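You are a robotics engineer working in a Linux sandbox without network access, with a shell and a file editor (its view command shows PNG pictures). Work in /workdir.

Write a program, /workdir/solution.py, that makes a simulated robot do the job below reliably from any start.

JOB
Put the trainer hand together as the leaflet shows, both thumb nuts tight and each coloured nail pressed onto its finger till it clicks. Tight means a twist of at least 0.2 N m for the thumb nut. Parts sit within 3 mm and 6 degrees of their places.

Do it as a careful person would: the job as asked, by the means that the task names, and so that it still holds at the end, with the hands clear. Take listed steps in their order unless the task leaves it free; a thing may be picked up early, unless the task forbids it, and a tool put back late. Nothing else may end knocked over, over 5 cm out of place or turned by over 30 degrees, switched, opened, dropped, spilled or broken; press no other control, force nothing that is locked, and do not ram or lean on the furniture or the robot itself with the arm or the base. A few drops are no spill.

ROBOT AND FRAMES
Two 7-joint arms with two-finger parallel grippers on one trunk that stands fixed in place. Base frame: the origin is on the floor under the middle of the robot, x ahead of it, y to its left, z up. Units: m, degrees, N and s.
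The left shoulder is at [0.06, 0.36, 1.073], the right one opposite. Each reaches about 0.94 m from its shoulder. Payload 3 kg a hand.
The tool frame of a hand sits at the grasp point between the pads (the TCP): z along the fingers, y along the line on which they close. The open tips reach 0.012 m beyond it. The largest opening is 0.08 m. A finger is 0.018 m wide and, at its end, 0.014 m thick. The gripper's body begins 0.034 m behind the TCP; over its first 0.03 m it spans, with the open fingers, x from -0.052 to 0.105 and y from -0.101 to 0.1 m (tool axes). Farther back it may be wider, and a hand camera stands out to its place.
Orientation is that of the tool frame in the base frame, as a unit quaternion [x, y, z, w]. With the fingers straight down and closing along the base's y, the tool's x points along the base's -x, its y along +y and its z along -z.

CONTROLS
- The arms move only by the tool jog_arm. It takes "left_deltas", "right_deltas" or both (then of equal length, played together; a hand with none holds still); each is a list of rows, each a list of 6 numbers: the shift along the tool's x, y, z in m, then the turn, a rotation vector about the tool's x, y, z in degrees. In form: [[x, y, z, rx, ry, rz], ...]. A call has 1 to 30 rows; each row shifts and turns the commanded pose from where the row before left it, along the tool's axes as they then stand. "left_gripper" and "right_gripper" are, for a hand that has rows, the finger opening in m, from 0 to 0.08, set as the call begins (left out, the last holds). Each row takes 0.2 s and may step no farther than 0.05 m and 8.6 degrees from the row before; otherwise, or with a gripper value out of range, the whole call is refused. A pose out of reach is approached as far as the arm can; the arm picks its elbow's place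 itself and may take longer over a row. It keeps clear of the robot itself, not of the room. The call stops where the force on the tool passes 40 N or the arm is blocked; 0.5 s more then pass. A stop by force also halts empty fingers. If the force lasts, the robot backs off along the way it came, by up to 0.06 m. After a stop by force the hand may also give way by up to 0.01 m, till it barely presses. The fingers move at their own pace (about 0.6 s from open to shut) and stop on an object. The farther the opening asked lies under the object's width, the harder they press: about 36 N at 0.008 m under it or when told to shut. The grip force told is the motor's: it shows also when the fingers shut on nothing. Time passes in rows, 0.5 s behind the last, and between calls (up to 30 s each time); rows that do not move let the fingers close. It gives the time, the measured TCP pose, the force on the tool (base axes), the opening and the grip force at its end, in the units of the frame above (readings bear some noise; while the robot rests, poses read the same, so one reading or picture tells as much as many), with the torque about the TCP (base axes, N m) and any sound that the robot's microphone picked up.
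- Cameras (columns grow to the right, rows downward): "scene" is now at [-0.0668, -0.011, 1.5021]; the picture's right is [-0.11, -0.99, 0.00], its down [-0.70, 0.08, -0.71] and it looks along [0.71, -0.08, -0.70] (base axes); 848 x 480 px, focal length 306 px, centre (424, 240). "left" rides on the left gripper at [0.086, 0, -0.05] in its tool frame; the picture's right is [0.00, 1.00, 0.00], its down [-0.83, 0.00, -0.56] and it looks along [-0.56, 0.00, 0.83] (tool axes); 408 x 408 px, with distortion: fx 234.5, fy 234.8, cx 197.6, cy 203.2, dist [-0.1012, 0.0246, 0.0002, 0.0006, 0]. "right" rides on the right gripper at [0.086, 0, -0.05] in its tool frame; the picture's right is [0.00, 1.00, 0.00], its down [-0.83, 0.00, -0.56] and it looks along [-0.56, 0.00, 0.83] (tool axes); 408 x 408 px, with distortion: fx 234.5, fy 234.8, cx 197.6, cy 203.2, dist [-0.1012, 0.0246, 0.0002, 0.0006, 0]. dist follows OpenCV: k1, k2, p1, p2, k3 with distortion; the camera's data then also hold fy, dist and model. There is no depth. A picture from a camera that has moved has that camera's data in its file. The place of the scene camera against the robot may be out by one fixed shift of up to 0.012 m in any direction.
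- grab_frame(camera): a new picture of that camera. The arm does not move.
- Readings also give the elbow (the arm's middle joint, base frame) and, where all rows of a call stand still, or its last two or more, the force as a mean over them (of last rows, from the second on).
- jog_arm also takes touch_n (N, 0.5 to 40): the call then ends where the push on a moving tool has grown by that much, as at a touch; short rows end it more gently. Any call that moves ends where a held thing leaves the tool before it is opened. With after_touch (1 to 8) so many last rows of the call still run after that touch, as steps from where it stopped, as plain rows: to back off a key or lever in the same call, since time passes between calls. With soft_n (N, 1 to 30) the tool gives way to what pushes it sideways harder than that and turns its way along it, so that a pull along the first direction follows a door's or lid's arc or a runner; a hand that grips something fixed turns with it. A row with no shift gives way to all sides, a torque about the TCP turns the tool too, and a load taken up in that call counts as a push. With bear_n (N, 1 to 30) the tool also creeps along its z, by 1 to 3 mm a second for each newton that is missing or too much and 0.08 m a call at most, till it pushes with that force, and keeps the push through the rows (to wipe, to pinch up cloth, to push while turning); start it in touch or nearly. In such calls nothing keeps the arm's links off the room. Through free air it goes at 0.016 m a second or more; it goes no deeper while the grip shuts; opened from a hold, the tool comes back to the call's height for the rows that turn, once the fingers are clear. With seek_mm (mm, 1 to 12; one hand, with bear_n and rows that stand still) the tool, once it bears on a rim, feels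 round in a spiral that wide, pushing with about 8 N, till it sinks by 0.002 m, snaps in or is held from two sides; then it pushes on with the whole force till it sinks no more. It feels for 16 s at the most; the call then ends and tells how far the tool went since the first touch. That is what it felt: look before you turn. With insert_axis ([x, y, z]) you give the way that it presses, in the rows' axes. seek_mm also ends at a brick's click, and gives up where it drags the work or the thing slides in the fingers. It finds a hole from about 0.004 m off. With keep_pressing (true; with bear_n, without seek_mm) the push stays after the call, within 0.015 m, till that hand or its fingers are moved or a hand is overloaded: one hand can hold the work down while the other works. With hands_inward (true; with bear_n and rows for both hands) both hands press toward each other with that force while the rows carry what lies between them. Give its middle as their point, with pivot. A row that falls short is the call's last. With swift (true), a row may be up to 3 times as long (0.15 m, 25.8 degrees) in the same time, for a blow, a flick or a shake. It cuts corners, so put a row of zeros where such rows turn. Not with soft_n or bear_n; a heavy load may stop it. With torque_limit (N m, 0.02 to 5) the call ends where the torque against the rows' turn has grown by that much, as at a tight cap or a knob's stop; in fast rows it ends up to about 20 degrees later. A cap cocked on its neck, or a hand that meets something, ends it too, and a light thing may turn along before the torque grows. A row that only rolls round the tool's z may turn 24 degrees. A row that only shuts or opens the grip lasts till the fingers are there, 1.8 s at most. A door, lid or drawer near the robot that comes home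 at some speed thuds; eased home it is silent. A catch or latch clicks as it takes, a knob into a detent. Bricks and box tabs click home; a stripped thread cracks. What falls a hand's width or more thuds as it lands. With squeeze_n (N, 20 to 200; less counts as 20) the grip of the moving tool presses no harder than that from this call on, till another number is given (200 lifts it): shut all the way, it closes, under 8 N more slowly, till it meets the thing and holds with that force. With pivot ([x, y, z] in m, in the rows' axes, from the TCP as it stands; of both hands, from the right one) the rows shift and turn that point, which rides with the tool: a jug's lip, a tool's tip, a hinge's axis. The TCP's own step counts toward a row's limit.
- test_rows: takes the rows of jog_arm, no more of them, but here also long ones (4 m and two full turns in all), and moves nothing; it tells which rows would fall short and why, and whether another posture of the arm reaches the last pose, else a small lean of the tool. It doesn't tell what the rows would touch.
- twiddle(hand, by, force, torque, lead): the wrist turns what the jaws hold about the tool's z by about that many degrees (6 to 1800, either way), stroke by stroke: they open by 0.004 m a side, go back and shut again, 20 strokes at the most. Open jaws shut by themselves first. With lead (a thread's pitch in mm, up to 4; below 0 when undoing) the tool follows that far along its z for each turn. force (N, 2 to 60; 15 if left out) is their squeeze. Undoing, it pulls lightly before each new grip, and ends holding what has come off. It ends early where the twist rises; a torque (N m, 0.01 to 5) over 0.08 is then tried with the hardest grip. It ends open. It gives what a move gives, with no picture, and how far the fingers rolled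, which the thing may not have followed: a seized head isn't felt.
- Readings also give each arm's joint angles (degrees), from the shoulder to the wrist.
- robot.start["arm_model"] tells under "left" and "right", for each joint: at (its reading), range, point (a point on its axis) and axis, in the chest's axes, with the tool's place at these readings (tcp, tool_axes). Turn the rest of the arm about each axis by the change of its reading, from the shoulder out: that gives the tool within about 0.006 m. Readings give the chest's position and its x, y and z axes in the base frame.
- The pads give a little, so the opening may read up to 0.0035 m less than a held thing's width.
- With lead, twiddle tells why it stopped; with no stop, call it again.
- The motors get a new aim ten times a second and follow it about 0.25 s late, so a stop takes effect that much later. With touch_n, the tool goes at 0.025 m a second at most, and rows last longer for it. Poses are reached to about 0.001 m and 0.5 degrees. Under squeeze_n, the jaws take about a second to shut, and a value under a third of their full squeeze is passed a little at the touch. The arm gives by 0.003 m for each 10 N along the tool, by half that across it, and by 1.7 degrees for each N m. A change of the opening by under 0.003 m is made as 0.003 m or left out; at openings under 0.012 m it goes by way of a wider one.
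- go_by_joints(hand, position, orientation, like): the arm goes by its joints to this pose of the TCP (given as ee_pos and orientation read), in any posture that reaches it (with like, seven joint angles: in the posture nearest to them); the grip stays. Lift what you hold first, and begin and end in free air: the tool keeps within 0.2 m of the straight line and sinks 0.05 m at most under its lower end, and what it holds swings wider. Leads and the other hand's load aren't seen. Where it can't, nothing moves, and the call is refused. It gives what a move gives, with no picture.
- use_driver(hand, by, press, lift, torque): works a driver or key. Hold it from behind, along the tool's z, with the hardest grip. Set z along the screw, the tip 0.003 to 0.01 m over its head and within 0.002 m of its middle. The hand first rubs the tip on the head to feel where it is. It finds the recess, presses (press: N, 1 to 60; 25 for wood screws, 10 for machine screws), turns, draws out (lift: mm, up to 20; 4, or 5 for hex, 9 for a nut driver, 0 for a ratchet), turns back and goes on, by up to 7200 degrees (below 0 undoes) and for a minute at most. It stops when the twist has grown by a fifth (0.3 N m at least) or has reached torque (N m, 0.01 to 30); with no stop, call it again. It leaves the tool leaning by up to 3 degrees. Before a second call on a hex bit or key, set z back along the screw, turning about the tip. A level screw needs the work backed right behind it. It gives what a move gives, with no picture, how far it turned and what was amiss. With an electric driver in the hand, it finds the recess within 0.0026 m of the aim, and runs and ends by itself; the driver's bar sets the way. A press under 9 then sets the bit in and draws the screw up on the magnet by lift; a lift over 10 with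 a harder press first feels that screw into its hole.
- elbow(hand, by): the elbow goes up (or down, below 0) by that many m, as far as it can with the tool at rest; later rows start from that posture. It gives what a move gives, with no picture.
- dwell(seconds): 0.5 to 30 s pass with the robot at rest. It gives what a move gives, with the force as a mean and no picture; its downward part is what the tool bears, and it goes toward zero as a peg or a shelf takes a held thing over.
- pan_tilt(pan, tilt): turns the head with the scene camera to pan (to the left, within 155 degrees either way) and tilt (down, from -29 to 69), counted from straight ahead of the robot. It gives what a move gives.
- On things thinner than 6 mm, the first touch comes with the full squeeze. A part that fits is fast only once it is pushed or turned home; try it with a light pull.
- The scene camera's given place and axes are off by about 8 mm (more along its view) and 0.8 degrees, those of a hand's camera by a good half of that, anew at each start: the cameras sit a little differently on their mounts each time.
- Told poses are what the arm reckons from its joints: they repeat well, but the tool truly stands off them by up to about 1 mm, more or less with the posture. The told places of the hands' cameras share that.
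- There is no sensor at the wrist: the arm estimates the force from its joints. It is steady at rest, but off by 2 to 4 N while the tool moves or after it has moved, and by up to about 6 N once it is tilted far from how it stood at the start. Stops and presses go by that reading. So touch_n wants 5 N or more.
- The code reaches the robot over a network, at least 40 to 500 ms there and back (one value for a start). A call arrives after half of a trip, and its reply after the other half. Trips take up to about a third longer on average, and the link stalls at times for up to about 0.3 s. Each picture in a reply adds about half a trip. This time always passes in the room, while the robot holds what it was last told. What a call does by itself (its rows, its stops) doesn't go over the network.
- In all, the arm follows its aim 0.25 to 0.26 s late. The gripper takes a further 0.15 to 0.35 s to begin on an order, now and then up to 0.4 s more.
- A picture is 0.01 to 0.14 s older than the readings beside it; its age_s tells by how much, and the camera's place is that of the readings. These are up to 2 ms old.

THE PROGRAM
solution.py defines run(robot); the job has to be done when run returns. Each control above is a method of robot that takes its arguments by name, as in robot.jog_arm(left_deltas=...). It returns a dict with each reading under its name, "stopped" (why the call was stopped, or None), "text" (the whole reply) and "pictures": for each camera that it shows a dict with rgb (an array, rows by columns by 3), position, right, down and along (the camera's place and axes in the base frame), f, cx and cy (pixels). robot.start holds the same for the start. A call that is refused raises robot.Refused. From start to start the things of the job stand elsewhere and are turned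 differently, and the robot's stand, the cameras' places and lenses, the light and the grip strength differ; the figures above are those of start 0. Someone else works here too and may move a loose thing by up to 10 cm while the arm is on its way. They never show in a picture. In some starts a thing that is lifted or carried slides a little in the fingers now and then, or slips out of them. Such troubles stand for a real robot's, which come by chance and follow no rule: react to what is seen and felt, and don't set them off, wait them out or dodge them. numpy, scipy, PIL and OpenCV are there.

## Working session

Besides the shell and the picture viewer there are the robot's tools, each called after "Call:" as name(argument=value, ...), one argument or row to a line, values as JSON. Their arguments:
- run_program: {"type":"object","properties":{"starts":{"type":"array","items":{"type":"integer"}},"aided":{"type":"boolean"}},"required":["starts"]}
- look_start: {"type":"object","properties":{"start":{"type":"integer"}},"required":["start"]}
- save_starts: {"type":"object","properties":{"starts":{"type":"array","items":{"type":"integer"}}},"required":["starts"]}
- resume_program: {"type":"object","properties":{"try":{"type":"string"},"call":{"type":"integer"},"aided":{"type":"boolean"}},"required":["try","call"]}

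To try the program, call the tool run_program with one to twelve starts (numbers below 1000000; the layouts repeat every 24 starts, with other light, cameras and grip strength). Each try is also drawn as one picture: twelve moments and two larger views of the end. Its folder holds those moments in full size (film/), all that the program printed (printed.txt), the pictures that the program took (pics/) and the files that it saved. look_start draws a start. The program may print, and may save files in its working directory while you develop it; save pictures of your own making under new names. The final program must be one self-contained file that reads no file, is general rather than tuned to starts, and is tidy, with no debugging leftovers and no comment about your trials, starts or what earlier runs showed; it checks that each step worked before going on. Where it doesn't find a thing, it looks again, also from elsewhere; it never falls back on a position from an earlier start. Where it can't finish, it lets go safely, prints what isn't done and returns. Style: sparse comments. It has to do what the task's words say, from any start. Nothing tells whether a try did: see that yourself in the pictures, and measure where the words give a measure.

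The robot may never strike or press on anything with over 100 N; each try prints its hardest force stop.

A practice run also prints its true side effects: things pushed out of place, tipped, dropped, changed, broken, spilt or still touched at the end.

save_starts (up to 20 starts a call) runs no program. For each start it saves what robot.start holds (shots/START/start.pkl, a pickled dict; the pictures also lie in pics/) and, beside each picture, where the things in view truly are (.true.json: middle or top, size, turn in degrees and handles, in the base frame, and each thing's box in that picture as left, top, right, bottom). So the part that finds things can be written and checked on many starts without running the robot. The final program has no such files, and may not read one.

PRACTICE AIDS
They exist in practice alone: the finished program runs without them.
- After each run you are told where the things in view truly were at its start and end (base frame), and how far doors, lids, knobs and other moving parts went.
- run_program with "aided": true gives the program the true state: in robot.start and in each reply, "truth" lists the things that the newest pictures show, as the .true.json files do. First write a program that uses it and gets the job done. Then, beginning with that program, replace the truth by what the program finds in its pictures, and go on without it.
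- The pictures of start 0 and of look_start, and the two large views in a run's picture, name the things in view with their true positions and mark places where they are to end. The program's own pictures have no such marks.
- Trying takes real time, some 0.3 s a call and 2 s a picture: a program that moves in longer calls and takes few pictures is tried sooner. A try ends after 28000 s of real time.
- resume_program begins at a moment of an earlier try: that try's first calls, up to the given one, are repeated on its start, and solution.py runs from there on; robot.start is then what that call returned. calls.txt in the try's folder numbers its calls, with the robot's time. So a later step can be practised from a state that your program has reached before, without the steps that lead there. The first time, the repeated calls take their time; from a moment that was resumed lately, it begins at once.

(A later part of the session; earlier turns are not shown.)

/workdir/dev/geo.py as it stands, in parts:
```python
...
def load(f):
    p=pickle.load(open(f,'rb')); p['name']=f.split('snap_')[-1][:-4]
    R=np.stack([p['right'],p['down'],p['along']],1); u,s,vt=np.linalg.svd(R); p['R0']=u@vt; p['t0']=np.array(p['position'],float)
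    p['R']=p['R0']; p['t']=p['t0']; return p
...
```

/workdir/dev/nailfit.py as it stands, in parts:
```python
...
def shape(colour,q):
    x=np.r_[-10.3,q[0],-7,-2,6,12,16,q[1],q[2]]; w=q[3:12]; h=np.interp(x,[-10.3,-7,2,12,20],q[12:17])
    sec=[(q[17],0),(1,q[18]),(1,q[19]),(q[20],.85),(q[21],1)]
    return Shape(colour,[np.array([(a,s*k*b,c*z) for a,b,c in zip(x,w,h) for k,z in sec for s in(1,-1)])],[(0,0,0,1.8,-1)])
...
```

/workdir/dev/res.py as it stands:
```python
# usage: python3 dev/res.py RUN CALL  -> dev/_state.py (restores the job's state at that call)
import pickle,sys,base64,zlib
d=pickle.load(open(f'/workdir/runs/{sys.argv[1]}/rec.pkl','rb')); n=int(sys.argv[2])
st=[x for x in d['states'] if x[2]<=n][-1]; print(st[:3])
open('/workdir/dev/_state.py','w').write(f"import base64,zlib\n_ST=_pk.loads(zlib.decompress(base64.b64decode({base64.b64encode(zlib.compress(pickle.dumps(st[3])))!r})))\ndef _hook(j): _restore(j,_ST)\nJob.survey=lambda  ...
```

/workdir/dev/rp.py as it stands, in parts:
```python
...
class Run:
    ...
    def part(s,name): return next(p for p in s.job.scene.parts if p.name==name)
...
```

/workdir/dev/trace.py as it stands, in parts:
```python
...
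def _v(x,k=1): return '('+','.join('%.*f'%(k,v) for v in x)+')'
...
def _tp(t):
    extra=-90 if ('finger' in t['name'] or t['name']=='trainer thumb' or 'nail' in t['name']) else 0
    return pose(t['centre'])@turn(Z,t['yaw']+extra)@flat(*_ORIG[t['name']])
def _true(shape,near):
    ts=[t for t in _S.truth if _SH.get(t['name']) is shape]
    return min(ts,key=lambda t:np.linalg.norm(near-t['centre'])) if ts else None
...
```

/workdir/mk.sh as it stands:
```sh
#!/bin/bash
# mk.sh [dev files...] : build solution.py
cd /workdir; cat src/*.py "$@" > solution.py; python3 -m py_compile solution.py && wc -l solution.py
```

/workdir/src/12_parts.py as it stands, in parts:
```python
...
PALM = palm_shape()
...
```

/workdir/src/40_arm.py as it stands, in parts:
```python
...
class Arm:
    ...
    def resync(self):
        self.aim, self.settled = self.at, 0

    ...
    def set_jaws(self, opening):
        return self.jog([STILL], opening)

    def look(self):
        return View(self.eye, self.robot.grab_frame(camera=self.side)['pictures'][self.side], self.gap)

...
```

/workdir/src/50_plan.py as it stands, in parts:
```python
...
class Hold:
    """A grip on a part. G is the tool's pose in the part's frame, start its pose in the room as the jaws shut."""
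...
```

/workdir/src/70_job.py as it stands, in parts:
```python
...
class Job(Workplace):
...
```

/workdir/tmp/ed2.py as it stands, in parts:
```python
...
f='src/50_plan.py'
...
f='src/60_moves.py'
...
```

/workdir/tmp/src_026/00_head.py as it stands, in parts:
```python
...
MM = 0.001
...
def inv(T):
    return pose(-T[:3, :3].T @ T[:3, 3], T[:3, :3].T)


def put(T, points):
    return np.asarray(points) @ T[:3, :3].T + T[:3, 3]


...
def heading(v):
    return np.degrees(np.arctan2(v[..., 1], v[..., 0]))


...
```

```bash
cd /workdir && cat src/50_plan.py
```

```text
# ---------------------------------------------------------------- room for the gripper

REAR = 0.925
MOST_TILT = 46


def lattice(x0, x1, y0, y1, z0, z1, step):
    """Points all over the faces of a box."""
    axes = [np.linspace(a, b, int(np.ceil((b - a) / step)) + 1) for a, b in ((x0, x1), (y0, y1), (z0, z1))]
    points = np.stack(np.meshgrid(*axes), -1).reshape(-1, 3)
    return points[((points == (x0, y0, z0)) | (points == (x1, y1, z1))).any(1)] * MM


def both_jaws(points):
    return np.vstack([points, points * (1, -1, 1)]), np.repeat([0.5, -0.5], len(points))


TIPS = both_jaws(np.vstack([lattice(-9, 9, 0, 14, 12.4, 12.4, 3), lattice(-9, 9, 0, 14.5, -5, 8, 4.6)]))
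KNUCKLES = both_jaws(np.vstack([lattice(-10, 10, 11, 18 + k, -10 - 1.4 * k, -10 - 1.4 * k, 7) for k in (0, 4, 8)]))
BODY = np.vstack([lattice(-21, 21, -101, 101, -34, -34, 8), lattice(-32, 32, -101, 101, -90, -44, 12),
                  lattice(-52, -30, -20, 20, -82, -43, 11), lattice(72, 110, -16, 16, -85, -47, 10),
                  lattice(-55, 75, -55, 55, -260, -100, 45)])


@functools.lru_cache(maxsize=200)
def top_view(shape, placed):
    """The first cell of a placed shape and the heights of its top from there on."""
    T = np.frombuffer(placed).reshape(4, 4)
    cells = (put(T, shape.corners)[:, :2] - Relief.ORIGIN) / MM
    first = np.floor(cells.min(0)).astype(int)
    heights = np.zeros(np.ceil(cells.max(0)).astype(int) - first + 1, np.float32)
    for solid in shape.solids:
        cells = (put(T, solid.corners)[:, :2] - Relief.ORIGIN) / MM - first
        window = tuple(slice(int(a), int(b) + 1) for a, b in zip(cells.min(0), cells.max(0)))
        xy = (np.mgrid[window].reshape(2, -1).T + first) * MM + Relief.ORIGIN
        enter, leave = solid.pierce(put(inv(T), np.c_[xy, np.full(len(xy), 2.0)]), -T[2, :3])
        heights[window] = np.maximum(heights[window], np.where(enter < leave, 2.0 - enter, 0).reshape(heights[window].shape))
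    return first, heights


class Relief:
    """Heights on a millimetre grid. The back of the table, behind these things and the left-out ones, counts as taken."""

    ORIGIN, SIZE = np.array([0.35, -0.8]), (800, 1600)

    def __init__(self, things, left_out=()):
        x, y = (start + np.arange(n) * MM for start, n in zip(self.ORIGIN, self.SIZE))
        H = np.full(self.SIZE, TABLE, np.float32)
        for shape, T in things:
            (i, j), heights = top_view(shape, T.tobytes())
            window = H[max(i, 0):i + len(heights), max(j, 0):j + heights.shape[1]]
            if window.shape == heights.shape:
                np.maximum(window, heights, out=window)
        last = np.where(H > TABLE + MM, x[:, None], 0).max(0)
        for points in (put(T, shape.corners) for shape, T in left_out):
            last = np.maximum(last, points[:, 0].max() * (y > points[:, 1].min()) * (y < points[:, 1].max()))
        wedge = TABLE + np.minimum(1.6 * (x[:, None] - np.maximum(REAR, ndimage.maximum_filter1d(last, 121) + 0.02)), 0.33)
        H = np.maximum(H, wedge.astype(np.float32))
        self.layers = {m: cv2.dilate(H, cv2.getStructuringElement(cv2.MORPH_ELLIPSE, (2 * m + 1,) * 2)) for m in (1, 3, 6)}
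        self.layers[0] = H

    def under(self, points, margin=0):
        cells = np.clip(np.rint((points[..., :2] - self.ORIGIN) / MM).astype(np.int32), 0, np.array(self.SIZE) - 1)
        return self.layers[margin][cells[..., 0], cells[..., 1]]

    def room(self, poses, points, margin, sides=0, gaps=0):
        """How far each pose could sink before one of these points touches."""
        least = np.empty(len(poses))
        gaps = np.broadcast_to(gaps, len(poses))
        for k in range(0, len(poses), 500):
            T = poses[k:k + 500]
            spread = (gaps[k:k + 500, None] * sides)[..., None] * T[:, None, :3, 1]
            world = points @ T[:, :3, :3].transpose(0, 2, 1) + T[:, None, :3, 3] + spread
            least[k:k + 500] = (world[..., 2] - self.under(world, margin)).min(1)
        return least

    def jaw_room(self, poses, gaps, margin=1):
        return np.minimum(self.room(poses, TIPS[0], margin, TIPS[1], gaps),
                          self.room(poses, KNUCKLES[0], max(margin, 3), KNUCKLES[1], gaps) - MM)

    def tool_room(self, poses, gaps, margin=1):
        return np.minimum(self.jaw_room(poses, gaps, margin), self.room(poses, BODY, 6) - 2 * MM)

    def jaw_play(self, poses, widths, plays):
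        """The widest play that the jaws have around a part, the room under the tool, and a cost for both."""
        room = self.jaw_room(poses, widths + plays[0] * MM)
        free = np.flatnonzero(room > 0.3 * MM)
        room[free] = np.minimum(room[free], self.room(poses[free], BODY, 6) - 2 * MM)
        play, free = np.full(len(poses), float(plays[0])), np.flatnonzero(room > 0.3 * MM)
        cost = np.where(room > 0.3 * MM, 0.9 * np.maximum(2.5 - room / MM, 0) + 1.2 * len(plays), np.inf)
        for wider, margin in [(p, 1) for p in plays[1:]] + [(plays[-1], 3)]:
            free = free[self.jaw_room(poses[free], widths[free] + wider * MM, margin) > np.minimum(room[free], 2 * MM) - 0.2 * MM]
            play[free] = wider
            cost[free] -= 1.2
        return play * MM, room, cost


# ---------------------------------------------------------------- grips

SINKS = {12: 3, 11.5: 2.2, 11: 1.5, 10: 0.8, 8.5: 0.3, 7: 0, 5: 0}


@functools.lru_cache(maxsize=None)
def grips(shape):
    """Every way to pinch a shape: the tool's poses in its frame, the widths, the costs, and which hold it square."""
    pitches = np.array([turn(Y, pitch) for pitch in np.arange(0, 360, 7.5)])[:, None]
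    poses, rows = [], []
    for (k, (*point, closing, width, cost)), sign, roll in itertools.product(
            enumerate(shape.pinches + shape.rough), (1, -1), (0, 8, -8, 16, -16)):
        ahead, skew = X if closing[2] else -Z, abs(np.sin(np.radians(roll))) * width / 2
        frame = pose(np.array(point) * MM, np.c_[np.cross(sign * closing, ahead), sign * closing, ahead])
        sinks = np.array([turn(X, roll) @ pose((0, 0, (skew - sink) * MM)) for sink in SINKS])
        poses.append((frame @ pitches @ sinks).reshape(-1, 4, 4))
        square = k < len(shape.pinches) and (roll == 0 or shape in NAILS.values())
        rows += [((width + 0.05 * abs(roll)) * MM, cost + 0.35 * abs(roll) + c, square) for c in SINKS.values()] * len(pitches)
    G, (widths, costs, square) = np.vstack(poses), np.array(rows).T
    return G, widths, costs, square > 0


def fouls(shape, G, gap):
    """Whether the gripper at G would run into the part that it is to take."""
    points = put(G, np.vstack([BODY, TIPS[0] + np.outer(TIPS[1], Y) * gap]))
    low, high = shape.corners.min(0) - 0.005, shape.corners.max(0) + 0.005
    near = np.flatnonzero(((points > low) & (points < high)).all(1))
    return (near < len(BODY)).any() or any((points[near] @ solid.normals.T < solid.offsets).all(1).any() for solid in shape.pieces)


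def lean(T):
    return np.degrees(np.arccos(np.clip(-T[..., 2, 2], -1, 1)))


def leaned(arm, target, degrees, yaw):
    """A downward rotation whose top leans toward the arm's shoulder."""
    return turn(unit(np.cross(Z, arm.shoulder - target)), degrees) @ turn(Z, yaw) @ DOWN


def strain(arm, T, per_degree=0.05):
    """A cost for leaning the tool, twisting the wrist and stretching the arm."""
    stretch, _, twist = arm.stance(T)
    cost = per_degree * lean(T) + np.maximum(lean(T) - 25, 0) / 6 + np.maximum(stretch - 0.69, 0) / 0.008
    cost += twist / 150 + np.maximum(twist - 120, 0) / 15
    return np.where(arm.reaches(T, 0.002) & (lean(T) < MOST_TILT), cost, np.inf)


@dataclass
class Hold:
    """A grip on a part. G is the tool's pose in the part's frame, start its pose in the room as the jaws shut."""
    arm: Arm
    part: Part
    G: np.ndarray
    width: float
    cost: float
    square: bool = True
    start: np.ndarray = None
    opening: float = 0.0
    room: float = 0.0


@dataclass
class Release:
    """Where a held part is let go (seen from its seat, if it goes there), and how much wider than it the jaws open."""
    goal: np.ndarray
    play: float
    cost: float


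def holds(arm, part, relief):
    """The ways in which an arm can take a part from where it lies, best first."""
    G, widths, costs, square = grips(part.shape)
    T = part.T @ G
    costs = costs + strain(arm, T)
    G, T, widths, costs, square = (column[np.isfinite(costs)] for column in (G, T, widths, costs, square))
    for tried in part.tried:
        costs += 2.5 * (np.abs(G - tried)[:, :3, :3].max((1, 2)) < 0.1) * (np.abs(G - tried)[:, :3, 3].max(1) < 0.004)
    play, room, tight = relief.jaw_play(T, widths, (4, 7, 12))
    return [Hold(arm, part, G[i], widths[i], costs[i] + tight[i], square[i], T[i], widths[i] + play[i], room[i])
            for i in np.argsort(costs + tight)[:min(1500, np.isfinite(tight).sum())] if not fouls(part.shape, G[i], widths[i] + 0.002)]


def ways_in(part):
    """Poses, in the frame of its seat, from which a part drops into place, with costs."""
    if part.is_finger:
        return [(flat(0, 0, lift) @ turn(Y, -tip_up), cost) for lift, tip_up, cost in ((2, 3, 0), (3.5, 8, 1), (5, 12, 4))]
    if part.is_nail:
        return [(flat(0, 0, 5.5), 0)]
    lifts = [THREAD] if part.shape is NUT else [0.5, 4, 8, 12, 16, 20]
    return [(flat(0, 0, lift, spin), 0.4 * (lift - lifts[0])) for spin in part.shape.spins for lift in lifts]


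def best_release(options, base, relief):
    """Of several holds on one part, the one that best puts it in its place, and how."""
    options = [hold for hold in options if hold.square]
    if not options:
        return None
    arm, part, G = options[0].arm, options[0].part, np.array([hold.G for hold in options])[:, None]
    ways, costs = (np.array(column) for column in zip(*ways_in(part)))
    T = base @ part.seat @ ways @ G
    total = np.array([hold.cost for hold in options])[:, None] + costs
    total += strain(arm, T, 0.3 if part.is_nail or part.shape is NUT else 0.05)
    if part.is_nail:
        total[lean(T) > 25] = np.inf
    if part.is_finger:
        total += 1.5 * (G[..., 0, 0] > 0)  # the camera would not see the eye
    able, play = np.isfinite(total), np.zeros(total.shape)
    widths = np.array([hold.width for hold in options])[np.nonzero(able)[0]]
    play[able], _, tight = relief.jaw_play(T[able], widths, (3, 6))
    total[able] += tight
    i, k = np.unravel_index(total.argmin(), total.shape)
    return (options[i], Release(ways[k], play[i, k], total[i, k])) if np.isfinite(total[i, k]) else None


# ---------------------------------------------------------------- putting a part down for a new grip

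def flat_places(scene, relief, shape, margin=8):
    """Level poses of a part on flat ground that is free for some mm around."""
    low, high = shape.corners.min(0) / MM - margin, shape.corners.max(0) / MM + margin
    feet = lattice(low[0], high[0], low[1], high[1], 0, 0, 9) - shape.centre * (1, 1, 0)
    places = np.array([turn(Z, yaw) for yaw in range(0, 360, 30)])[:, None].repeat(15 * 41, 1)
    places[..., :2, 3] = np.stack(np.meshgrid(np.linspace(0.57, 0.85, 15), np.linspace(-0.5, 0.5, 41)), -1).reshape(-1, 2)
    places = places.reshape(-1, 4, 4)
    world = feet @ places[:, :3, :3].transpose(0, 2, 1) + places[:, None, :3, 3]
    places[:, 2, 3] = relief.under(world).min(1)
    even = (relief.under(world, 6).max(1) < places[:, 2, 3] + MM) & (places[:, 2, 3] < TABLE + 0.016)
    return places[even & scene.on_table(world).all(1)] @ pose(-shape.centre * (1, 1, 0))


def rights_itself(shape):
    """The tilt, in degrees, from which a part still falls upright."""
    return 62 if shape is NUT else 55 if shape in NAILS.values() else 42 if shape in FINGERS.values() else 40


def needs_turning(hold):
    return lean(hold.G) > 120


def put_downs(hold, places, relief, near, upright):
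    """Ways to leave a held part, upright or else as it is held, best first, each with the pose it ends in."""
    shape, found = hold.part.shape, []
    axis, angle = unit(tilt_of(hold.G) + 1e-6 * X), lean(hold.G)
    tilts = {max(angle - most, 0) for most in (35, 29, 23, 12, 0)} if upright else {90 * round(angle / 90), angle}
    for tilt in sorted(tilts):
        if upright and tilt > rights_itself(shape):
            continue
        tipped = about(shape.centre, turn(axis, -tilt))
        goals = places @ raised(tipped, MM - put(tipped, shape.corners)[:, 2].min())
        cost = strain(hold.arm, goals @ hold.G) + np.linalg.norm(goals[:, :2, 3] - near[:2], axis=1) / 0.08 + 0.12 * tilt * upright
        order = np.argsort(cost)[:min(500, np.isfinite(cost).sum())]
        play = 0.012 if tilt > 40 else 0.006
        drop = np.maximum(2 - relief.tool_room(goals[order] @ hold.G, hold.width + play, 3) / MM, 0)
        found += [(Release(raised(goals[k], d * MM), play, hold.cost + cost[k] + 0.5 * d), (places if upright else goals)[k])
                  for k, d in zip(order, drop) if d < (6 if tilt > 20 else 10)]
    return sorted(found, key=lambda way: way[0].cost)


def clash(hold, G, width):
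    """Whether jaws at G would run into those of a hold."""
    tips = put(inv(hold.G) @ G, TIPS[0] + np.outer(TIPS[1], Y) * (width + 0.004))
    x, y, z = np.abs(tips[:, 0]), np.abs(tips[:, 1]) - hold.width / 2, tips[:, 2]
    return ((x < 0.0108) & (y > -0.002) & (y < 0.02) & (z < 0.0145)).any()


def counter_hold(hold, taker):
    """The best grip from the part's top with which the other arm can take it over, face to face."""
    G, widths, costs, square = grips(hold.part.shape)
    able = square & (G[:, :3, 2] @ hold.G[:3, 2] < -0.95) & (lean(G) < 16)
    G, widths, costs = G[able], widths[able], costs[able]
    twist = taker.stance(giving_pose(hold.arm) @ inv(hold.G) @ G)[2]
    costs = costs + twist / 60 + 0.1 * lean(G)
    for i in np.argsort(costs):
        if twist[i] < 140 and not clash(hold, G[i], widths[i]):
            return Hold(taker, hold.part, G[i], widths[i], costs[i])
    return None


def giving_pose(arm):
    return flat(655, 7 * arm.sign, 950) @ turn(X, -90 * arm.sign) @ DOWN


# ---------------------------------------------------------------- moving a part with shut jaws

@dataclass
class Nudge:
    """The shut tool sets out from start and moves by shift; the part is then expected at result."""
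    arm: Arm
    start: np.ndarray
    shift: np.ndarray
    result: np.ndarray
    cost: float


def is_clear(scene, relief, part, shift):
    """Whether a part can slide that far."""
    halfway = [(a + b) / 2 for solid in part.shape.solids for a, b in itertools.combinations(solid.corners[::7], 2)]
    points = put(part.T, np.vstack([part.shape.corners, *halfway]))
    way = points + np.linspace(0, 1, 15)[:, None, None] * shift
    room = (points[:, 2] - relief.under(way, 1)).min(1)
    return room.min() > min(room[0], 0) - 0.0015 and scene.on_table(way[-1]).all()


def wipe(arms, part, shift, result, relief, by_edge=False):
    """The best way to stand the shut jaws on top of a part and draw it along; by their rear edge alone they tip it."""
    corners, ahead = put(part.T, part.shape.points), unit(shift)
    top = corners[corners[:, 2] > corners[:, 2].max() - 0.004]
    point = np.r_[(top[:, :2].min(0) + top[:, :2].max(0)) / 2, top[:, 2].max()]
    best = None
    for arm in arms:
        yaws = heading(ahead) + np.arange(0, 360, 90 if by_edge else 15)
        T = np.array([leaned(arm, point, tilt, yaw) for tilt in range(0, 41, 4) for yaw in yaws])
        tips = TIPS[0] @ T[:, :3, :3].transpose(0, 2, 1)
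        lowest = tips[..., 2] < tips[..., 2].min(1, keepdims=True) + MM
        middle = (tips * lowest[..., None]).sum(1) / lowest.sum(1)[:, None]
        rear = np.where(lowest, (tips - middle[:, None]) @ ahead, 0).min(1)
        T[:, :3, 3] = point - middle + np.outer(0.0005 - rear if by_edge else np.minimum(-0.0045 - rear, 0), ahead)
        room = np.min([relief.tool_room(pose(t * shift) @ T, 0) for t in (0, 0.5, 1)], 0)
        cost = np.where(room > 0.0015, strain(arm, T, 0.15) + strain(arm, pose(shift) @ T) + np.maximum(5 - room / MM, 0), np.inf)
        if cost.min() < (best.cost if best else np.inf):
            best = Nudge(arm, T[cost.argmin()], shift, result, cost.min())
    return best


def roll_over(scene, arms, part, relief):
    """A nudge that tips a part from its side onto its underside."""
    up = part.T[:3, 2]
    ahead = unit(-up * (1, 1, 0))
    if abs(up[2]) > 0.4 or 90 not in part.shape.rests or not is_clear(scene, relief, part, 0.017 * ahead):
        return None
    result = pose(0.013 * ahead) @ about(part.centre, turn(np.cross(Z, ahead), 90)) @ part.T
    return wipe(arms, part, 0.014 * ahead, result, relief, by_edge=True)


def free_shifts(scene, part, relief):
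    """The slides that a part has room for: along and across itself or the board near it."""
    board = min(scene.boards.values(), key=lambda T: np.linalg.norm(T[:3, 3] - part.centre), default=ALONE)
    angles = np.r_[heading(part.T[:3, 0]) + np.arange(0, 360, 45), heading(board[:3, 0]) + np.arange(0, 360, 90)]
    shifts = [distance * turn(Z, angle)[:3, 0] for distance in (0.012, 0.025, 0.05, 0.08, 0.105) for angle in angles]
    return [shift for shift in shifts if is_clear(scene, relief, part, shift)]


def draw_clear(scene, arms, part, relief, to_beat=np.inf):
    """A nudge after which a hold costs less than to_beat; failing all holds, one that opens a way toward the robot."""
    def grasping(arm, moved):
        return min((hold.cost for hold in holds(arm, moved, relief) if hold.cost < to_beat), default=np.inf)

    def nearing(arm, moved):
        ends = [moved.centre + shift for shift in [0] + free_shifts(scene, moved, relief)]
        gain = np.linalg.norm(part.centre - arm.shoulder) - np.linalg.norm(ends - arm.shoulder, axis=1).min()
        return (0.1 - min(gain, 0.1)) / 0.004 if gain > 0.03 and to_beat == np.inf else np.inf

    nudges = [wipe(arms, part, shift, pose(shift) @ part.T, relief) for shift in free_shifts(scene, part, relief)]
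    for onward in (grasping, nearing):
        best, least = None, np.inf
        for nudge in filter(None, nudges):
            cost = nudge.cost + np.linalg.norm(nudge.shift) / 0.012
            if cost < least:
                cost += onward(nudge.arm, part.put_at(nudge.result))
            if cost < least:
                best, least = nudge, cost
        if best:
            return best
    return None


# ---------------------------------------------------------------- where the base has to stand

def base_shift(scene, arms):
    """How to slide the base so that the upright tool reaches its studs and finger tips."""
    shifts = np.stack(np.meshgrid(np.arange(-0.15, 0.03, 0.005), np.arange(-0.1, 0.101, 0.005), [0]), -1).reshape(-1, 3)
    shifts = np.vstack([np.zeros(3), shifts])
    cost = np.linalg.norm(shifts, axis=1) / 0.04 + 1.5 * shifts.any(1)
    for part in scene.parts:
        T = np.tile(DOWN, (len(shifts), 1, 1))
        T[:, :3, 3] = put(scene.base @ part.seat, part.shape.centre + 0.011 * Z) + shifts
        leans = [np.maximum(arm.stance(T)[0] - 0.696, 0) / 0.0036 for arm in arms]
        bringer = leans[int(part.T is not None and part.centre[1] < 0)]
        if part.shape is NUT:
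            cost += 2.5 * np.min(leans, 0) + 0.1 * bringer
        else:
            cost += np.minimum((0.4 if part.is_nail else 0.06) * bringer, 5)
        if part.shape in (CUSHION, PALM, BACK):
            cost += 2 * np.maximum(bringer - 14, 0)
    corners = put(scene.base, BASE.extras[0].corners)
    fixed, loose = (Relief(things).layers[0] > TABLE + MM for things in (scene.boards.items(), scene.loose()))
    distance = ndimage.distance_transform_edt(~loose)

    def swept(margin, *moves):
        ring = (np.vstack([corners + move for move in moves])[:, 1::-1] - Relief.ORIGIN[::-1]) / MM
        mask = cv2.fillConvexPoly(np.zeros(Relief.SIZE, np.uint8), cv2.convexHull(np.rint(ring).astype(np.int32)), 1)
        return cv2.dilate(mask, np.ones((2 * margin + 1,) * 2, np.uint8)) > 0

    new, best = ~swept(4, 0), (np.inf, np.zeros(3))
    for k in np.argsort(cost):
        moved = corners + shifts[k]
        if cost[k] >= best[0]:
            break
        if k and (moved[:, 0] < np.polyval(scene.edge, moved[:, 1]) + 0.003).any():
            continue
        way = swept(3, 0, shifts[k]) & new
        if not (way & fixed).any():
            crowding = max(24 - distance[swept(0, shifts[k])].min(), 0) / 4
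            best = min(best, (cost[k] + crowding + 0.02 * (way & loose).sum(), shifts[k]), key=lambda pair: pair[0])
    return best[1]
```

```bash
cd /workdir && grep -n "mount teal" runs/039_start6/trace.txt | head; awk '$1>=470 && $1<=575' runs/039_start6/trace.txt | cut -c1-230 | head -70; cat dev/x5base.py
```

```text
207: 507  1149 mount teal nail
279: 697  1463 mount teal nail
293: 752  1588 mount teal nail
 473  1101   track_base True score0.59 n599 err(0.8,0.2,0.0) yaw0.5 tilt 0/0
 473  1101   pick blue nail r G(2,0,12) lean1/0 open12 room12.1 c1.1
 477  1108    grasp look score0.94 n145 corr(0.0,-0.2,0.0)
 480  1113    grasp gap15.0 F(1,2,0)
 481  1114   place lift5.5 lean0 play6 c1.4
 486  1120     look_in_hand score0.43/0.48/0.40 n30 moved(-0.0,0.0,-0.0)(0.0,0.0,0.0) err(-0.9,-0.3,0.3) yaw0.8 tilt 0/1
 486  1120     track_host True v2 score0.82 n230 d(0.2,0.2,-0.7)0.1 err(-0.3,0.6,-0.5) yaw-0.0 tilt 0/0
 489  1125    poise off(0.4,0.1,0.2) miss(-1.4,-0.2)
 495  1132   track_base True score0.60 n601 err(0.5,0.3,0.0) yaw0.7 tilt 0/0
 495  1132   track_host True v2 score0.80 n118 d(0.1,0.2,0.5)-0.1 err(-1.3,-0.6,0.1) yaw0.1 tilt 0/0
 495  1132  inspect blue nail True err(-0.0,-0.4,0.2) yaw-0.2 tilt 3/0 seat(0.7,1.7,3.4,1.1) rel(-0.7,-0.2,1.7)(-3.4,0.1,0.8) TRUE(0.6,-0.5,1.6) y1 t0
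 502  1144   ~ jog_arm {} None HEARD snap F (-9,-3,17) z63.4 gap0.0 []
 503  1145  press_home True
 507  1149   track_base True score0.60 n600 err(0.6,0.0,0.0) yaw0.7 tilt 0/0
 507  1149   track_host True v2 score0.74 n120 d(0.1,-0.1,0.2)-0.1 err(-1.4,-0.9,0.2) yaw1.0 tilt 0/0
 507  1149  inspect blue nail True err(-0.1,-0.6,0.2) yaw-0.2 tilt 2/0 seat(0.8,0.6,2.5,1.1) rel(-0.7,-0.1,0.5)(-2.4,-0.6,0.8) TRUE(0.6,-0.0,0.6) y2 t0 fast
 507  1149 mount teal nail
 511  1154  inspect teal nail True score0.92 n117 area347 err(-0.2,0.2,0.7) yaw0.4 tilt 3/0 at(701,-210,764) gap0.35
 511  1154   pick teal nail r G(2,0,9) lean3/0 open12 room8.0 c0.5
 515  1158    grasp look score0.94 n146 corr(-0.0,-0.5,0.0)
 518  1164    grasp gap15.1 F(-0,2,1)
 519  1165   place lift5.5 lean0 play6 c1.0
 524  1170     look_in_hand score0.51/0.51/0.44 n28 moved(-0.0,-0.2,-0.0)(0.0,0.0,-0.2) err(-1.1,0.6,-0.2) yaw0.8 tilt 0/2
 524  1170     track_host True v2 score0.67 n313 d(-0.4,-0.2,-0.9)-0.2 err(0.3,-0.2,-0.7) yaw0.1 tilt 0/0
 527  1175    poise off(-0.0,0.4,0.5) miss(-1.4,0.5)
 533  1181   track_base True score0.54 n633 err(0.8,0.3,0.0) yaw0.6 tilt 0/0
 533  1181   track_host True v2 score0.42 n214 d(0.2,0.5,0.9)0.2 err(-0.7,-0.2,0.3) yaw0.2 tilt 0/0
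 533  1181  inspect teal nail True err(0.1,0.3,0.5) yaw0.4 tilt 0/0 seat(0.4,1.9,0.5,4.7) rel(0.1,-0.4,1.9)(0.3,0.4,4.1) TRUE(1.0,0.1,1.6) y4 t0
 533  1181   pick teal nail r G(2,0,10) lean0/0 open12 room2.0 c1.2
 537  1186    grasp look score0.95 n146 corr(-0.1,-0.1,0.0)
 540  1191    grasp gap15.0 F(-2,3,0)
 541  1193   place lift5.5 lean0 play6 c1.7
 546  1198     look_in_hand score0.54/0.55/0.52 n29 moved(0.0,-0.1,-0.0)(-0.0,0.2,-0.2) err(-0.6,0.4,-0.5) yaw-0.1 tilt 0/0
 546  1198     track_host True v2 score0.66 n310 d(-0.2,-0.1,-0.7)0.1 err(-0.5,0.0,-0.4) yaw0.3 tilt 0/0
 548  1201    poise off(0.3,0.2,-0.0) miss(-0.4,0.4)
 549  1202    ~ jog_arm {} None HEARD thud F (-2,1,1) z60.5 gap21.0 []
 554  1207   track_base True score0.56 n646 err(0.9,0.3,0.0) yaw0.7 tilt 0/0
 554  1207  inspect teal nail False score0.00 n118 area-372 true (212,-11,3)t179
 558  1213   track_base True score0.53 n595 err(1.2,0.7,0.0) yaw0.7 tilt 0/0
 558  1213  inspect teal nail False score0.00 n117 area-382 true (212,-11,3)t179

_G=np.array([[1.0, 0.0, 0.0, 0.002], [0.0, -1.0, 0.0, 0.0], [0.0, 0.0, -1.0, 0.012799999999999999], [0.0, 0.0, 0.0, 1.0]])
def _setup(j):
    arm=j.arms[1]; nail=[p for p in j.scene.parts if p.name=='red nail'][0]
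    h=Hold(arm,nail,_G,.0152,0); arm.load=h; nail.T=None; arm.settled=8
    return arm,nail,h,j.scene.base@nail.seat
def _truth(j,h):
    h.arm.look(); f=h.part.host; mid=put(j.scene.base@f.seat,f.shape.centre); t=_true(f.shape,mid); u=_true(PALM,mid); n=_true(h.part.shape,mid)
    S=_tp(u)@inv(f.host.drawn)@f.drawn; O=inv(S)@_tp(t); N=inv(_tp(t)@inv(f.drawn)@h.part.drawn)@_tp(n)
    return 'eye%s y%.0f t%d | nail%s y%.0f t%d'%(_v(O[:3,3]/MM),heading(O[:3,0]),t['tilt'],_v(N[:3,3]/MM),heading(N[:3,0]),n['tilt'])
def _asm(j): _exp(j,*_setup(j))
Job.assemble=_asm; Job.leave=lambda j:None
```

```bash
cd /workdir && sed -n 545,551p runs/039_start6/calls.txt | cut -c1-260; ls runs/039_start6/pics | sed -n '1,3p'; ls runs/039_start6/pics | wc -l; python3 dev/res.py 039_start6 548; python3 - <<'E'
import pickle,numpy as np
np.set_printoptions(precision=4,suppress=True)
d=pickle.load(open('runs/039_start6/rec.pkl','rb'))
for s in d['states']:
    if 530<=s[2]<=550: print(s[:3],s[4])
n=0
for i,(name,k,r) in enumerate(d['rec'][:560]):
    if r.get('pictures'): n+=len(r['pictures'])
    if 543<=i<=553: print(i+1,name,n,{a:(b if not 'deltas' in a else (len(b),b[-1])) for a,b in k.items()},r.get('right_ee_pos'),r.get('right_finger_gap'))
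for t in d['rec'][545][2]['truth']:
    if 'teal' in t['name'] or 'long' in t['name']: print(t)
E
ls dev
```

```text
545 1197.5 s jog_arm
546 1197.8 s grab_frame
547 1199.8 s jog_arm
548 1200.8 s jog_arm
549 1202.3 s jog_arm
550 1203.5 s jog_arm
551 1205.2 s jog_arm
000_left.json
000_left.png
000_right.json
542
('track_host', 'teal nail', 546)
('track_host', 'teal nail', 533) None
('bring', 'teal nail', 533) None
('pick', 'teal nail', 533) [[ 1.      0.      0.      0.002 ]
 [ 0.     -1.      0.      0.    ]
 [ 0.      0.     -1.      0.0103]
 [ 0.      0.      0.      1.    ]]
('look_in_hand', 'teal nail', 546) [[ 1.      0.      0.0006  0.0009]
 [ 0.     -1.      0.      0.    ]
 [ 0.0006  0.     -1.      0.0106]
 [ 0.      0.      0.      1.    ]]
('track_host', 'teal nail', 546) None
('inspect', 'teal nail', 550) None
544 grab_frame 163 {'camera': 'right'} None None
545 jog_arm 163 {'right_deltas': (3, [0.0244, 0.0011, 0.0008, -0.004881285496017438, 0.0061903677257834485, 0.01699165079895559])} [0.6012, -0.0356, 0.8296] 0.015
546 grab_frame 164 {'camera': 'right'} None None
547 jog_arm 164 {'right_deltas': (4, [-0.0001, -0.0001, 0.0072, -0.002500508150685738, 0.0535491999378954, -0.0805532190370663])} [0.6015, -0.0354, 0.8007] 0.015
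548 jog_arm 164 {'right_deltas': (1, [0.0001, -0.0001, 0.0, 1.30872691486543e-15, 2.8164479101561643e-15, -1.0387623114371991e-14])} [0.6015, -0.0355, 0.8005] 0.015
549 jog_arm 164 {'right_deltas': (1, [0.0, 0.0, 0.0, 0.0, 0.0, 0.0]), 'right_gripper': 0.0212} [0.6017, -0.0355, 0.8005] 0.021
550 jog_arm 164 {'right_deltas': (2, [0.0001, -0.0, -0.0125, 1.099633976899442e-18, -3.802774508852971e-18, -7.210174921481766e-15])} [0.6012, -0.0357, 0.8248] 0.021
551 jog_arm 164 {'right_deltas': (4, [-0.0078, -0.0079, -0.0037, 0.01740954632500131, -0.04634268224848033, -7.142558252647913]), 'right_gripper': 0.08} [0.6426, -0.0518, 0.8402] 0.08
552 grab_frame 165 {'camera': 'right'} None None
553 jog_arm 165 {'right_deltas': (2, [0.0002, 0.034, 0.0002, 0.0019194781508189288, -0.006896957899426356, 0.01940530402942379]), 'right_gripper': 0.08} [0.6079, 0.006, 0.8399] 0.08
554 grab_frame 166 {'camera': 'right'} None None
{'name': 'trainer long finger', 'centre': [0.641, -0.034, 0.781], 'size': [0.018, 0.103, 0.015], 'yaw': -88.0, 'tilt': 0, 'foot_top_z': [0.774, 0.789]}
{'name': 'teal trainer nail', 'centre': [0.598, -0.036, 0.822], 'size': [0.016, 0.03, 0.006], 'yaw': -88.0, 'tilt': 0, 'foot_top_z': [0.818, 0.825]}
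_replay.py
_state.py
c1.py
e1.py
e10.py
e11.py
e2.py
e3.py
e4.py
e5.py
e6.py
e7.py
e8.py
e9.py
fin.py
fingerfit.py
geo.py
handfit.py
hist.py
lib0.py
m1.py
m2.py
m3.py
m4.py
miss.py
mont.py
nailfit.py
nails.py
off.py
only.py
poses5.pkl
replay.py
res.py
rp.py
shapes_fit.py
sub.py
sum.py
t1.py
t10.py
t11.py
t12.py
t13.py
t14.py
t15.py
t16.py
t17.py
t18.py
t19.py
t2.py
t20.py
t21.py
t22.py
t3.py
t4.py
t5.py
t6.py
t7.py
t8.py
t9.py
tl.py
tl2.py
trace.py
v5.pkl
x1.py
x2.py
x3.py
x4.py
x5.py
x5base.py
xlib.py
```

```bash
cd /workdir && cat dev/x5.py; cat > dev/x6base.py <<'E'

_G=np.array([[1.0, 0.0, 0.0, 0.0009], [0.0, -1.0, 0.0, 0.0], [0.0, 0.0, -1.0, 0.0106], [0.0, 0.0, 0.0, 1.0]])
def _setup(j):
    arm=j.arms[1]; nail=[p for p in j.scene.parts if p.name=='teal nail'][0]
    h=Hold(arm,nail,_G,.0152,0); arm.load=h; nail.T=None; arm.resync(); arm.settled=8
    return arm,nail,h,j.scene.base@nail.seat
def _truth(j,h):
    h.arm.look(); f=h.part.host; mid=put(j.scene.base@f.seat,f.shape.centre); t=_true(f.shape,mid); u=_true(PALM,mid); n=_true(h.part.shape,mid)
    if n is None: return 'GONE'
    S=_tp(u)@inv(f.host.drawn)@f.drawn; O=inv(S)@_tp(t); N=inv(_tp(t)@inv(f.drawn)@h.part.drawn)@_tp(n)
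    return 'eye%s y%.0f t%d | nail%s y%.0f t%d'%(_v(O[:3,3]/MM),heading(O[:3,0]),t['tilt'],_v(N[:3,3]/MM),heading(N[:3,0]),n['tilt'])
def _asm(j): _exp(j,*_setup(j))
Job.assemble=_asm; Job.leave=lambda j:None
E
cat > dev/x6.py <<'E'
def _exp(j,arm,nail,h,seat):
    print(_truth(j,h))
    arm.load=None
    arm.set_jaws(.0212); print(arm.reply.get('heard'))
    print(_truth(j,h))
E
./mk.sh dev/trace.py dev/_state.py dev/x6base.py dev/x6.py
```

```text
def _exp(j,arm,nail,h,S):
    at=lambda x,y,z,yaw=0: S@flat(0,0,0,yaw)@flat(x,y,z)@h.G
    now=lambda: put(inv(S),(arm.at@inv(h.G))[:3,3])/MM
    yaw=lambda: '%.2f'%heading((inv(S)@arm.at@inv(h.G))[:3,0])
    short=lambda: _truth(j,h).replace('eye','').replace('nail','')
    arm.fly(at(0,0,15)); print(_v(now()),yaw())
    for k in range(4): arm.jog([[.00004,0,0,0,0,.04]]*30); print(' tiny',_v(now()),yaw(),end='')
    print(); arm.resync(); arm.fly(at(0,0,25)); arm.fly(at(0,0,15)); arm.fly(at(0,0,10))
    rng=np.random.default_rng(1)
    for k in range(10):
        g=np.r_[rng.uniform(-3,3,2),7]; arm.fly(at(0,0,12)); T=at(*g); arm.fly(T); s=''
        for i in range(6):
            s+=_v(now()-g); arm.go(pose(T[:3,3]-arm.at[:3,3])@arm.aim)
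        print(s)
    for x,y in ((2.9,-.4),(3.4,-.4),(3.9,-.4)):
        arm.fly(at(x,y,9)); T=at(x,y,5.5); arm.fly(T)
        for i in range(6):
            if np.linalg.norm((T-arm.at)[:2,3])>.0003: arm.go(pose(T[:3,3]-arm.at[:3,3])@arm.aim)
        print('at',_v(now()),short())
        arm.load=None; arm.set_jaws(.019); t=short(); print('  open',arm.reply.get('heard'),t)
        arm.go(at(x,y,2.3),rest=2); arm.set_jaws(0); print('  shut',_v(now()),short())
        if int(t.split('t')[-1])>5: break
    for x in (x-1,x-2,x-3):
        arm.go(at(x,y,2.3),rest=2); print('  slid',_v(now()),short()); arm.set_jaws(.019); print('  open',short()); arm.set_jaws(0)
2200 solution.py
```

Call:
resume_program(
  try="039_start6",
  call=548,
  aided=true,
)

```text
start 6: the program ran to its end; ended at 1206 s after 6 calls; force stops 0; side effects: hand nail2 on the floor; picture: runs/040_start6/film.png
truly, at the start (base frame, m): trainer hand base middle [0.768, -0.025, 0.777], turned -82.0 degrees; hand cushion middle [0.837, 0.165, 0.76], turned -87.0 degrees; trainer palm middle [0.83, 0.254, 0.766], turned -87.0 degrees; trainer hand back middle [0.825, 0.355, 0.76], turned -87.0 degrees; wrist cuff middle [0.653, 0.334, 0.755], turned -2.0 degrees; trainer thumb middle [0.639, -0.411, 0.748], turned 144.0 degrees; trainer medium finger middle [0.81, -0.21, 0.763], turned -90.0 degrees; trainer long finger middle [0.797, -0.256, 0.763], turned 104.0 degrees; trainer medium finger middle [0.796, -0.416, 0.763], turned -81.0 degrees; trainer short finger middle [0.758, -0.33, 0.756], turned 166.0 degrees; thumb nut middle [0.66, 0.248, 0.749], turned -176.0 degrees; thumb nut middle [0.708, 0.288, 0.755], turned 151.0 degrees; purple trainer nail middle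 [0.701, -0.31, 0.763], turned -90.0 degrees; red trainer nail middle [0.701, -0.41, 0.763], turned -90.0 degrees; teal trainer nail middle [0.701, -0.21, 0.763], turned -90.0 degrees; yellow trainer nail middle [0.701, -0.26, 0.763], turned -90.0 degrees
truly, at the end (base frame, m): trainer hand base middle [0.683, -0.031, 0.777], turned -82.0 degrees; hand cushion middle [0.735, -0.036, 0.759], turned -82.0 degrees; trainer palm middle [0.734, -0.031, 0.775], turned -82.0 degrees; trainer hand back middle [0.733, -0.031, 0.791], turned -82.0 degrees; trainer thumb middle [0.696, 0.03, 0.781], turned -140.0 degrees; trainer medium finger middle [0.652, -0.064, 0.781], turned -74.0 degrees; trainer long finger middle [0.641, -0.034, 0.781], turned -88.0 degrees; trainer medium finger middle [0.646, -0.003, 0.781], turned -103.0 degrees; trainer short finger middle [0.666, -0.09, 0.781], turned -61.0 degrees; thumb nut middle [0.717, -0.039, 0.803], turned 110.0 degrees; purple trainer nail middle [0.677, 0.052, 0.788], turned -140.0 degrees; blue trainer nail middle [0.641, -0.104, 0.788], turned -59.0 degrees; pink mailer front wall middle [0.667, 0.02, 0.576], turned to 0.0 degrees (shut 90.0, open 0.0); pink mailer right front ear middle [0.668, -0.095, 0.576], turned to -0.0 degrees (shut 90.0, open 0.0); pink mailer left front ear middle [0.668, 0.135, 0.576], turned to -0.0 degrees (shut 90.0, open 0.0); right trainer hand board middle [0.782, -0.311, 0.751], turned -90.0 degrees
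truly, parts that move: pink mailer front wall turns from 90 (shut) to 0 (open) degrees: 0 at the start, 0 to 0 on the way, 0 at the end; pink mailer right front ear turns from 90 (shut) to 0 (open) degrees: -0 at the start, -0 to -0 on the way, -0 at the end; pink mailer left front ear turns from 90 (shut) to 0 (open) degrees: -0 at the start, -0 to -0 on the way, -0 at the end
eye(-0.6,-0.1,-0.5) y1 t0 | nail(-0.1,0.5,4.6) y0 t0
thud
GONE
Not done: teal nail, red nail, yellow nail
sim 1206 s, cpu 0 s, calls 3
```

View /workdir/runs/040_start6/film.png

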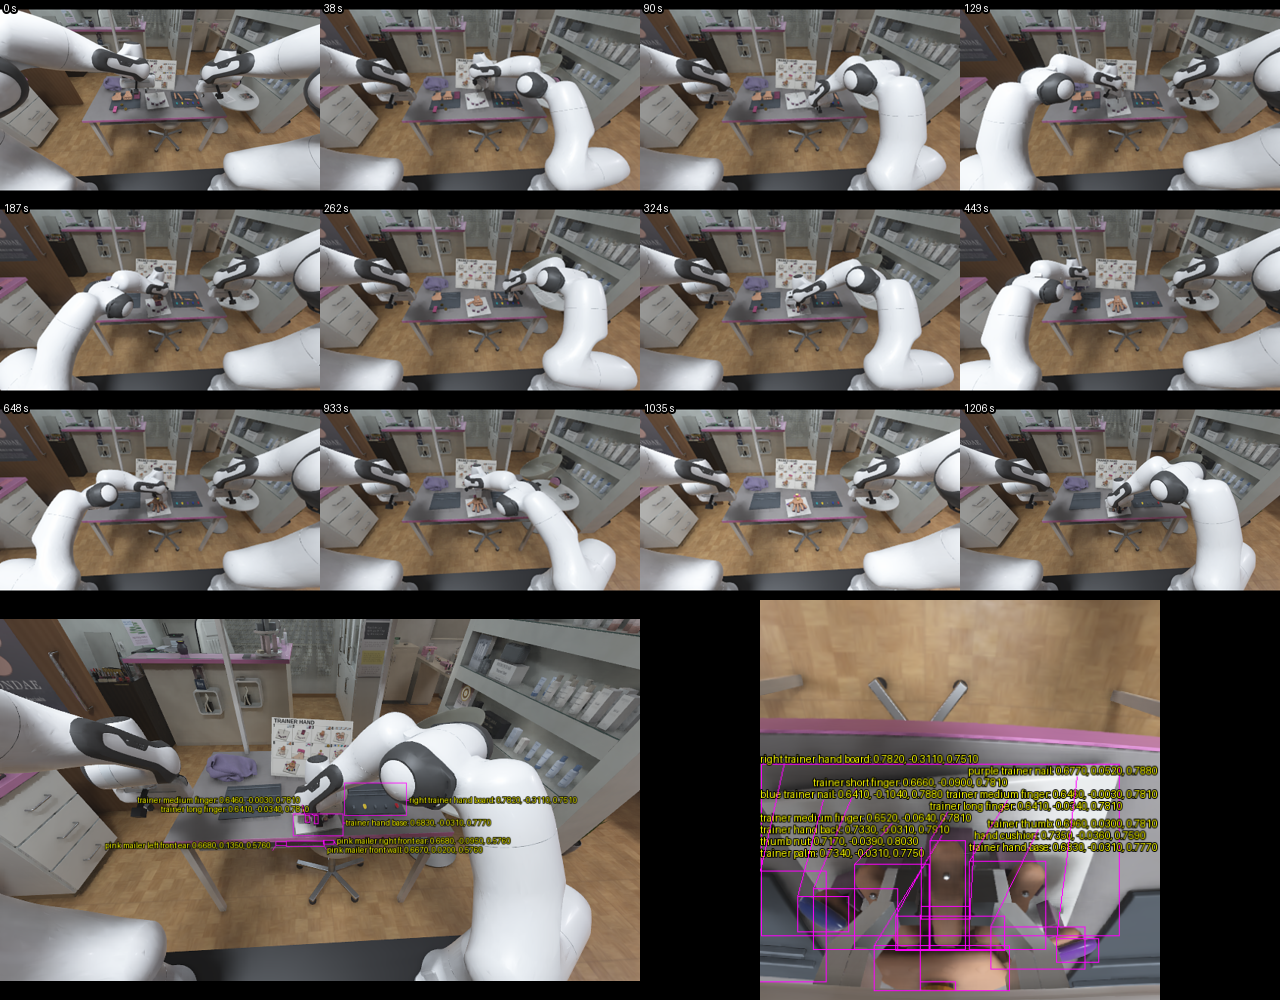

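```bash
cd /workdir && ls runs/040_start6/pics runs/040_start6/film; cat dev/mont.py
```

```text
runs/040_start6/film:
00_0s.png
01_38s.png
02_90s.png
03_129s.png
04_187s.png
05_262s.png
06_324s.png
07_443s.png
08_648s.png
09_933s.png
10_1035s.png
11_1206s.png

runs/040_start6/pics:
604_left.json
604_left.png
605_right.json
605_right.png
606_right.json
606_right.png
608_right.json
608_right.png
import sys, cv2, numpy as np
def mont(files, out, scale=2, cols=2, rot=False):
    ims=[]
    for f in files:
        im=cv2.imread(f) if isinstance(f,str) else f
        if rot: im=im[::-1,::-1]
        im=cv2.resize(im,None,fx=scale,fy=scale,interpolation=cv2.INTER_CUBIC)
        if isinstance(f,str): cv2.putText(im,f.split('/')[-1],(5,18),0,0.55,(0,255,255),1,cv2.LINE_AA)
        ims.append(im)
    H=max(i.shape[0] for i in ims); W=max(i.shape[1] for i in ims)
    rows=(len(ims)+cols-1)//cols
    o=np.zeros((rows*H,cols*W,3),np.uint8)
    for k,i in enumerate(ims): o[k//cols*H:k//cols*H+i.shape[0],k%cols*W:k%cols*W+i.shape[1]]=i
    cv2.imwrite(out,o)
if __name__=='__main__':
    mont(sys.argv[5:],sys.argv[1],float(sys.argv[2]),int(sys.argv[3]),bool(int(sys.argv[4])))
```

```bash
cd /workdir && python3 - <<'E'
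import pickle,numpy as np
d=pickle.load(open('runs/039_start6/rec.pkl','rb'))
for i in range(536,552):
    name,k,r=d['rec'][i]
    print(i+1,name,[ (t['centre'],t['yaw'],t['tilt'],t['foot_top_z']) for t in r.get('truth',[]) if 'teal' in t['name'] or 'long' in t['name']],r.get('right_ee_pos'),r.get('right_force'))
E
python3 dev/mont.py tmp/a.png 2 2 0 runs/040_start6/pics/606_right.png runs/040_start6/pics/608_right.png
```

```text
537 grab_frame [([0.641, -0.034, 0.781], -88.0, 0, [0.774, 0.789]), ([0.597, -0.036, 0.789], -84.0, 0, [0.786, 0.792])] None None
538 jog_arm [([0.641, -0.034, 0.781], -88.0, 0, [0.774, 0.789]), ([0.597, -0.036, 0.789], -84.0, 0, [0.786, 0.792])] [0.6003, -0.0351, 0.8057] [-1.0, -0.3, 0.4]
539 jog_arm [([0.641, -0.034, 0.781], -88.0, 0, [0.774, 0.789]), ([0.597, -0.036, 0.789], -84.0, 0, [0.786, 0.792])] [0.6006, -0.0349, 0.7973] [-2.4, 2.7, 0.0]
540 jog_arm [([0.641, -0.034, 0.781], -88.0, 0, [0.774, 0.789]), ([0.597, -0.036, 0.789], -84.0, 0, [0.786, 0.792])] [0.6006, -0.0349, 0.7974] [-2.4, 2.8, 0.0]
541 jog_arm [([0.641, -0.034, 0.781], -88.0, 0, [0.774, 0.789]), ([0.597, -0.036, 0.804], -84.0, 0, [0.801, 0.807])] [0.6, -0.0351, 0.8125] [-0.9, 1.7, -0.4]
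542 jog_arm [([0.641, -0.034, 0.781], -88.0, 0, [0.774, 0.789]), ([0.597, -0.036, 0.819], -84.0, 0, [0.816, 0.822])] [0.5996, -0.0356, 0.8273] [-1.2, 0.4, -1.6]
543 jog_arm [([0.641, -0.034, 0.781], -88.0, 0, [0.774, 0.789]), ([0.671, -0.036, 0.824], -88.0, 0, [0.821, 0.827])] [0.6742, -0.0357, 0.8315] [-1.5, 0.9, -1.5]
544 grab_frame [([0.641, -0.034, 0.781], -88.0, 0, [0.774, 0.789]), ([0.671, -0.036, 0.824], -88.0, 0, [0.821, 0.827])] None None
545 jog_arm [([0.641, -0.034, 0.781], -88.0, 0, [0.774, 0.789]), ([0.598, -0.036, 0.822], -88.0, 0, [0.819, 0.825])] [0.6012, -0.0356, 0.8296] [0.4, 0.4, -1.1]
546 grab_frame [([0.641, -0.034, 0.781], -88.0, 0, [0.774, 0.789]), ([0.598, -0.036, 0.822], -88.0, 0, [0.818, 0.825])] None None
547 jog_arm [([0.641, -0.034, 0.781], -88.0, 0, [0.774, 0.789]), ([0.598, -0.036, 0.793], -88.0, 0, [0.79, 0.796])] [0.6015, -0.0354, 0.8007] [-2.2, 1.0, 0.5]
548 jog_arm [([0.641, -0.034, 0.781], -88.0, 0, [0.774, 0.789]), ([0.598, -0.036, 0.792], -88.0, 0, [0.789, 0.796])] [0.6015, -0.0355, 0.8005] [-2.2, 1.0, 0.5]
549 jog_arm [([0.641, -0.034, 0.781], -88.0, 0, [0.774, 0.789]), ([0.218, -0.002, 0.008], 40.0, 136, [-0.003, 0.02])] [0.6017, -0.0355, 0.8005] [-1.6, 0.7, 1.1]
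550 jog_arm [([0.641, -0.034, 0.781], -88.0, 0, [0.774, 0.789]), ([0.212, -0.011, 0.003], 46.0, 179, [0.0, 0.006])] [0.6012, -0.0357, 0.8248] [-1.1, 1.5, 0.8]
551 jog_arm [([0.641, -0.034, 0.781], -88.0, 0, [0.774, 0.789]), ([0.212, -0.011, 0.003], 46.0, 179, [0.0, 0.006])] [0.6426, -0.0518, 0.8402] [-0.8, 0.3, -0.7]
552 grab_frame [([0.641, -0.034, 0.781], -88.0, 0, [0.774, 0.789]), ([0.212, -0.011, 0.003], 46.0, 179, [0.0, 0.006])] None None
```

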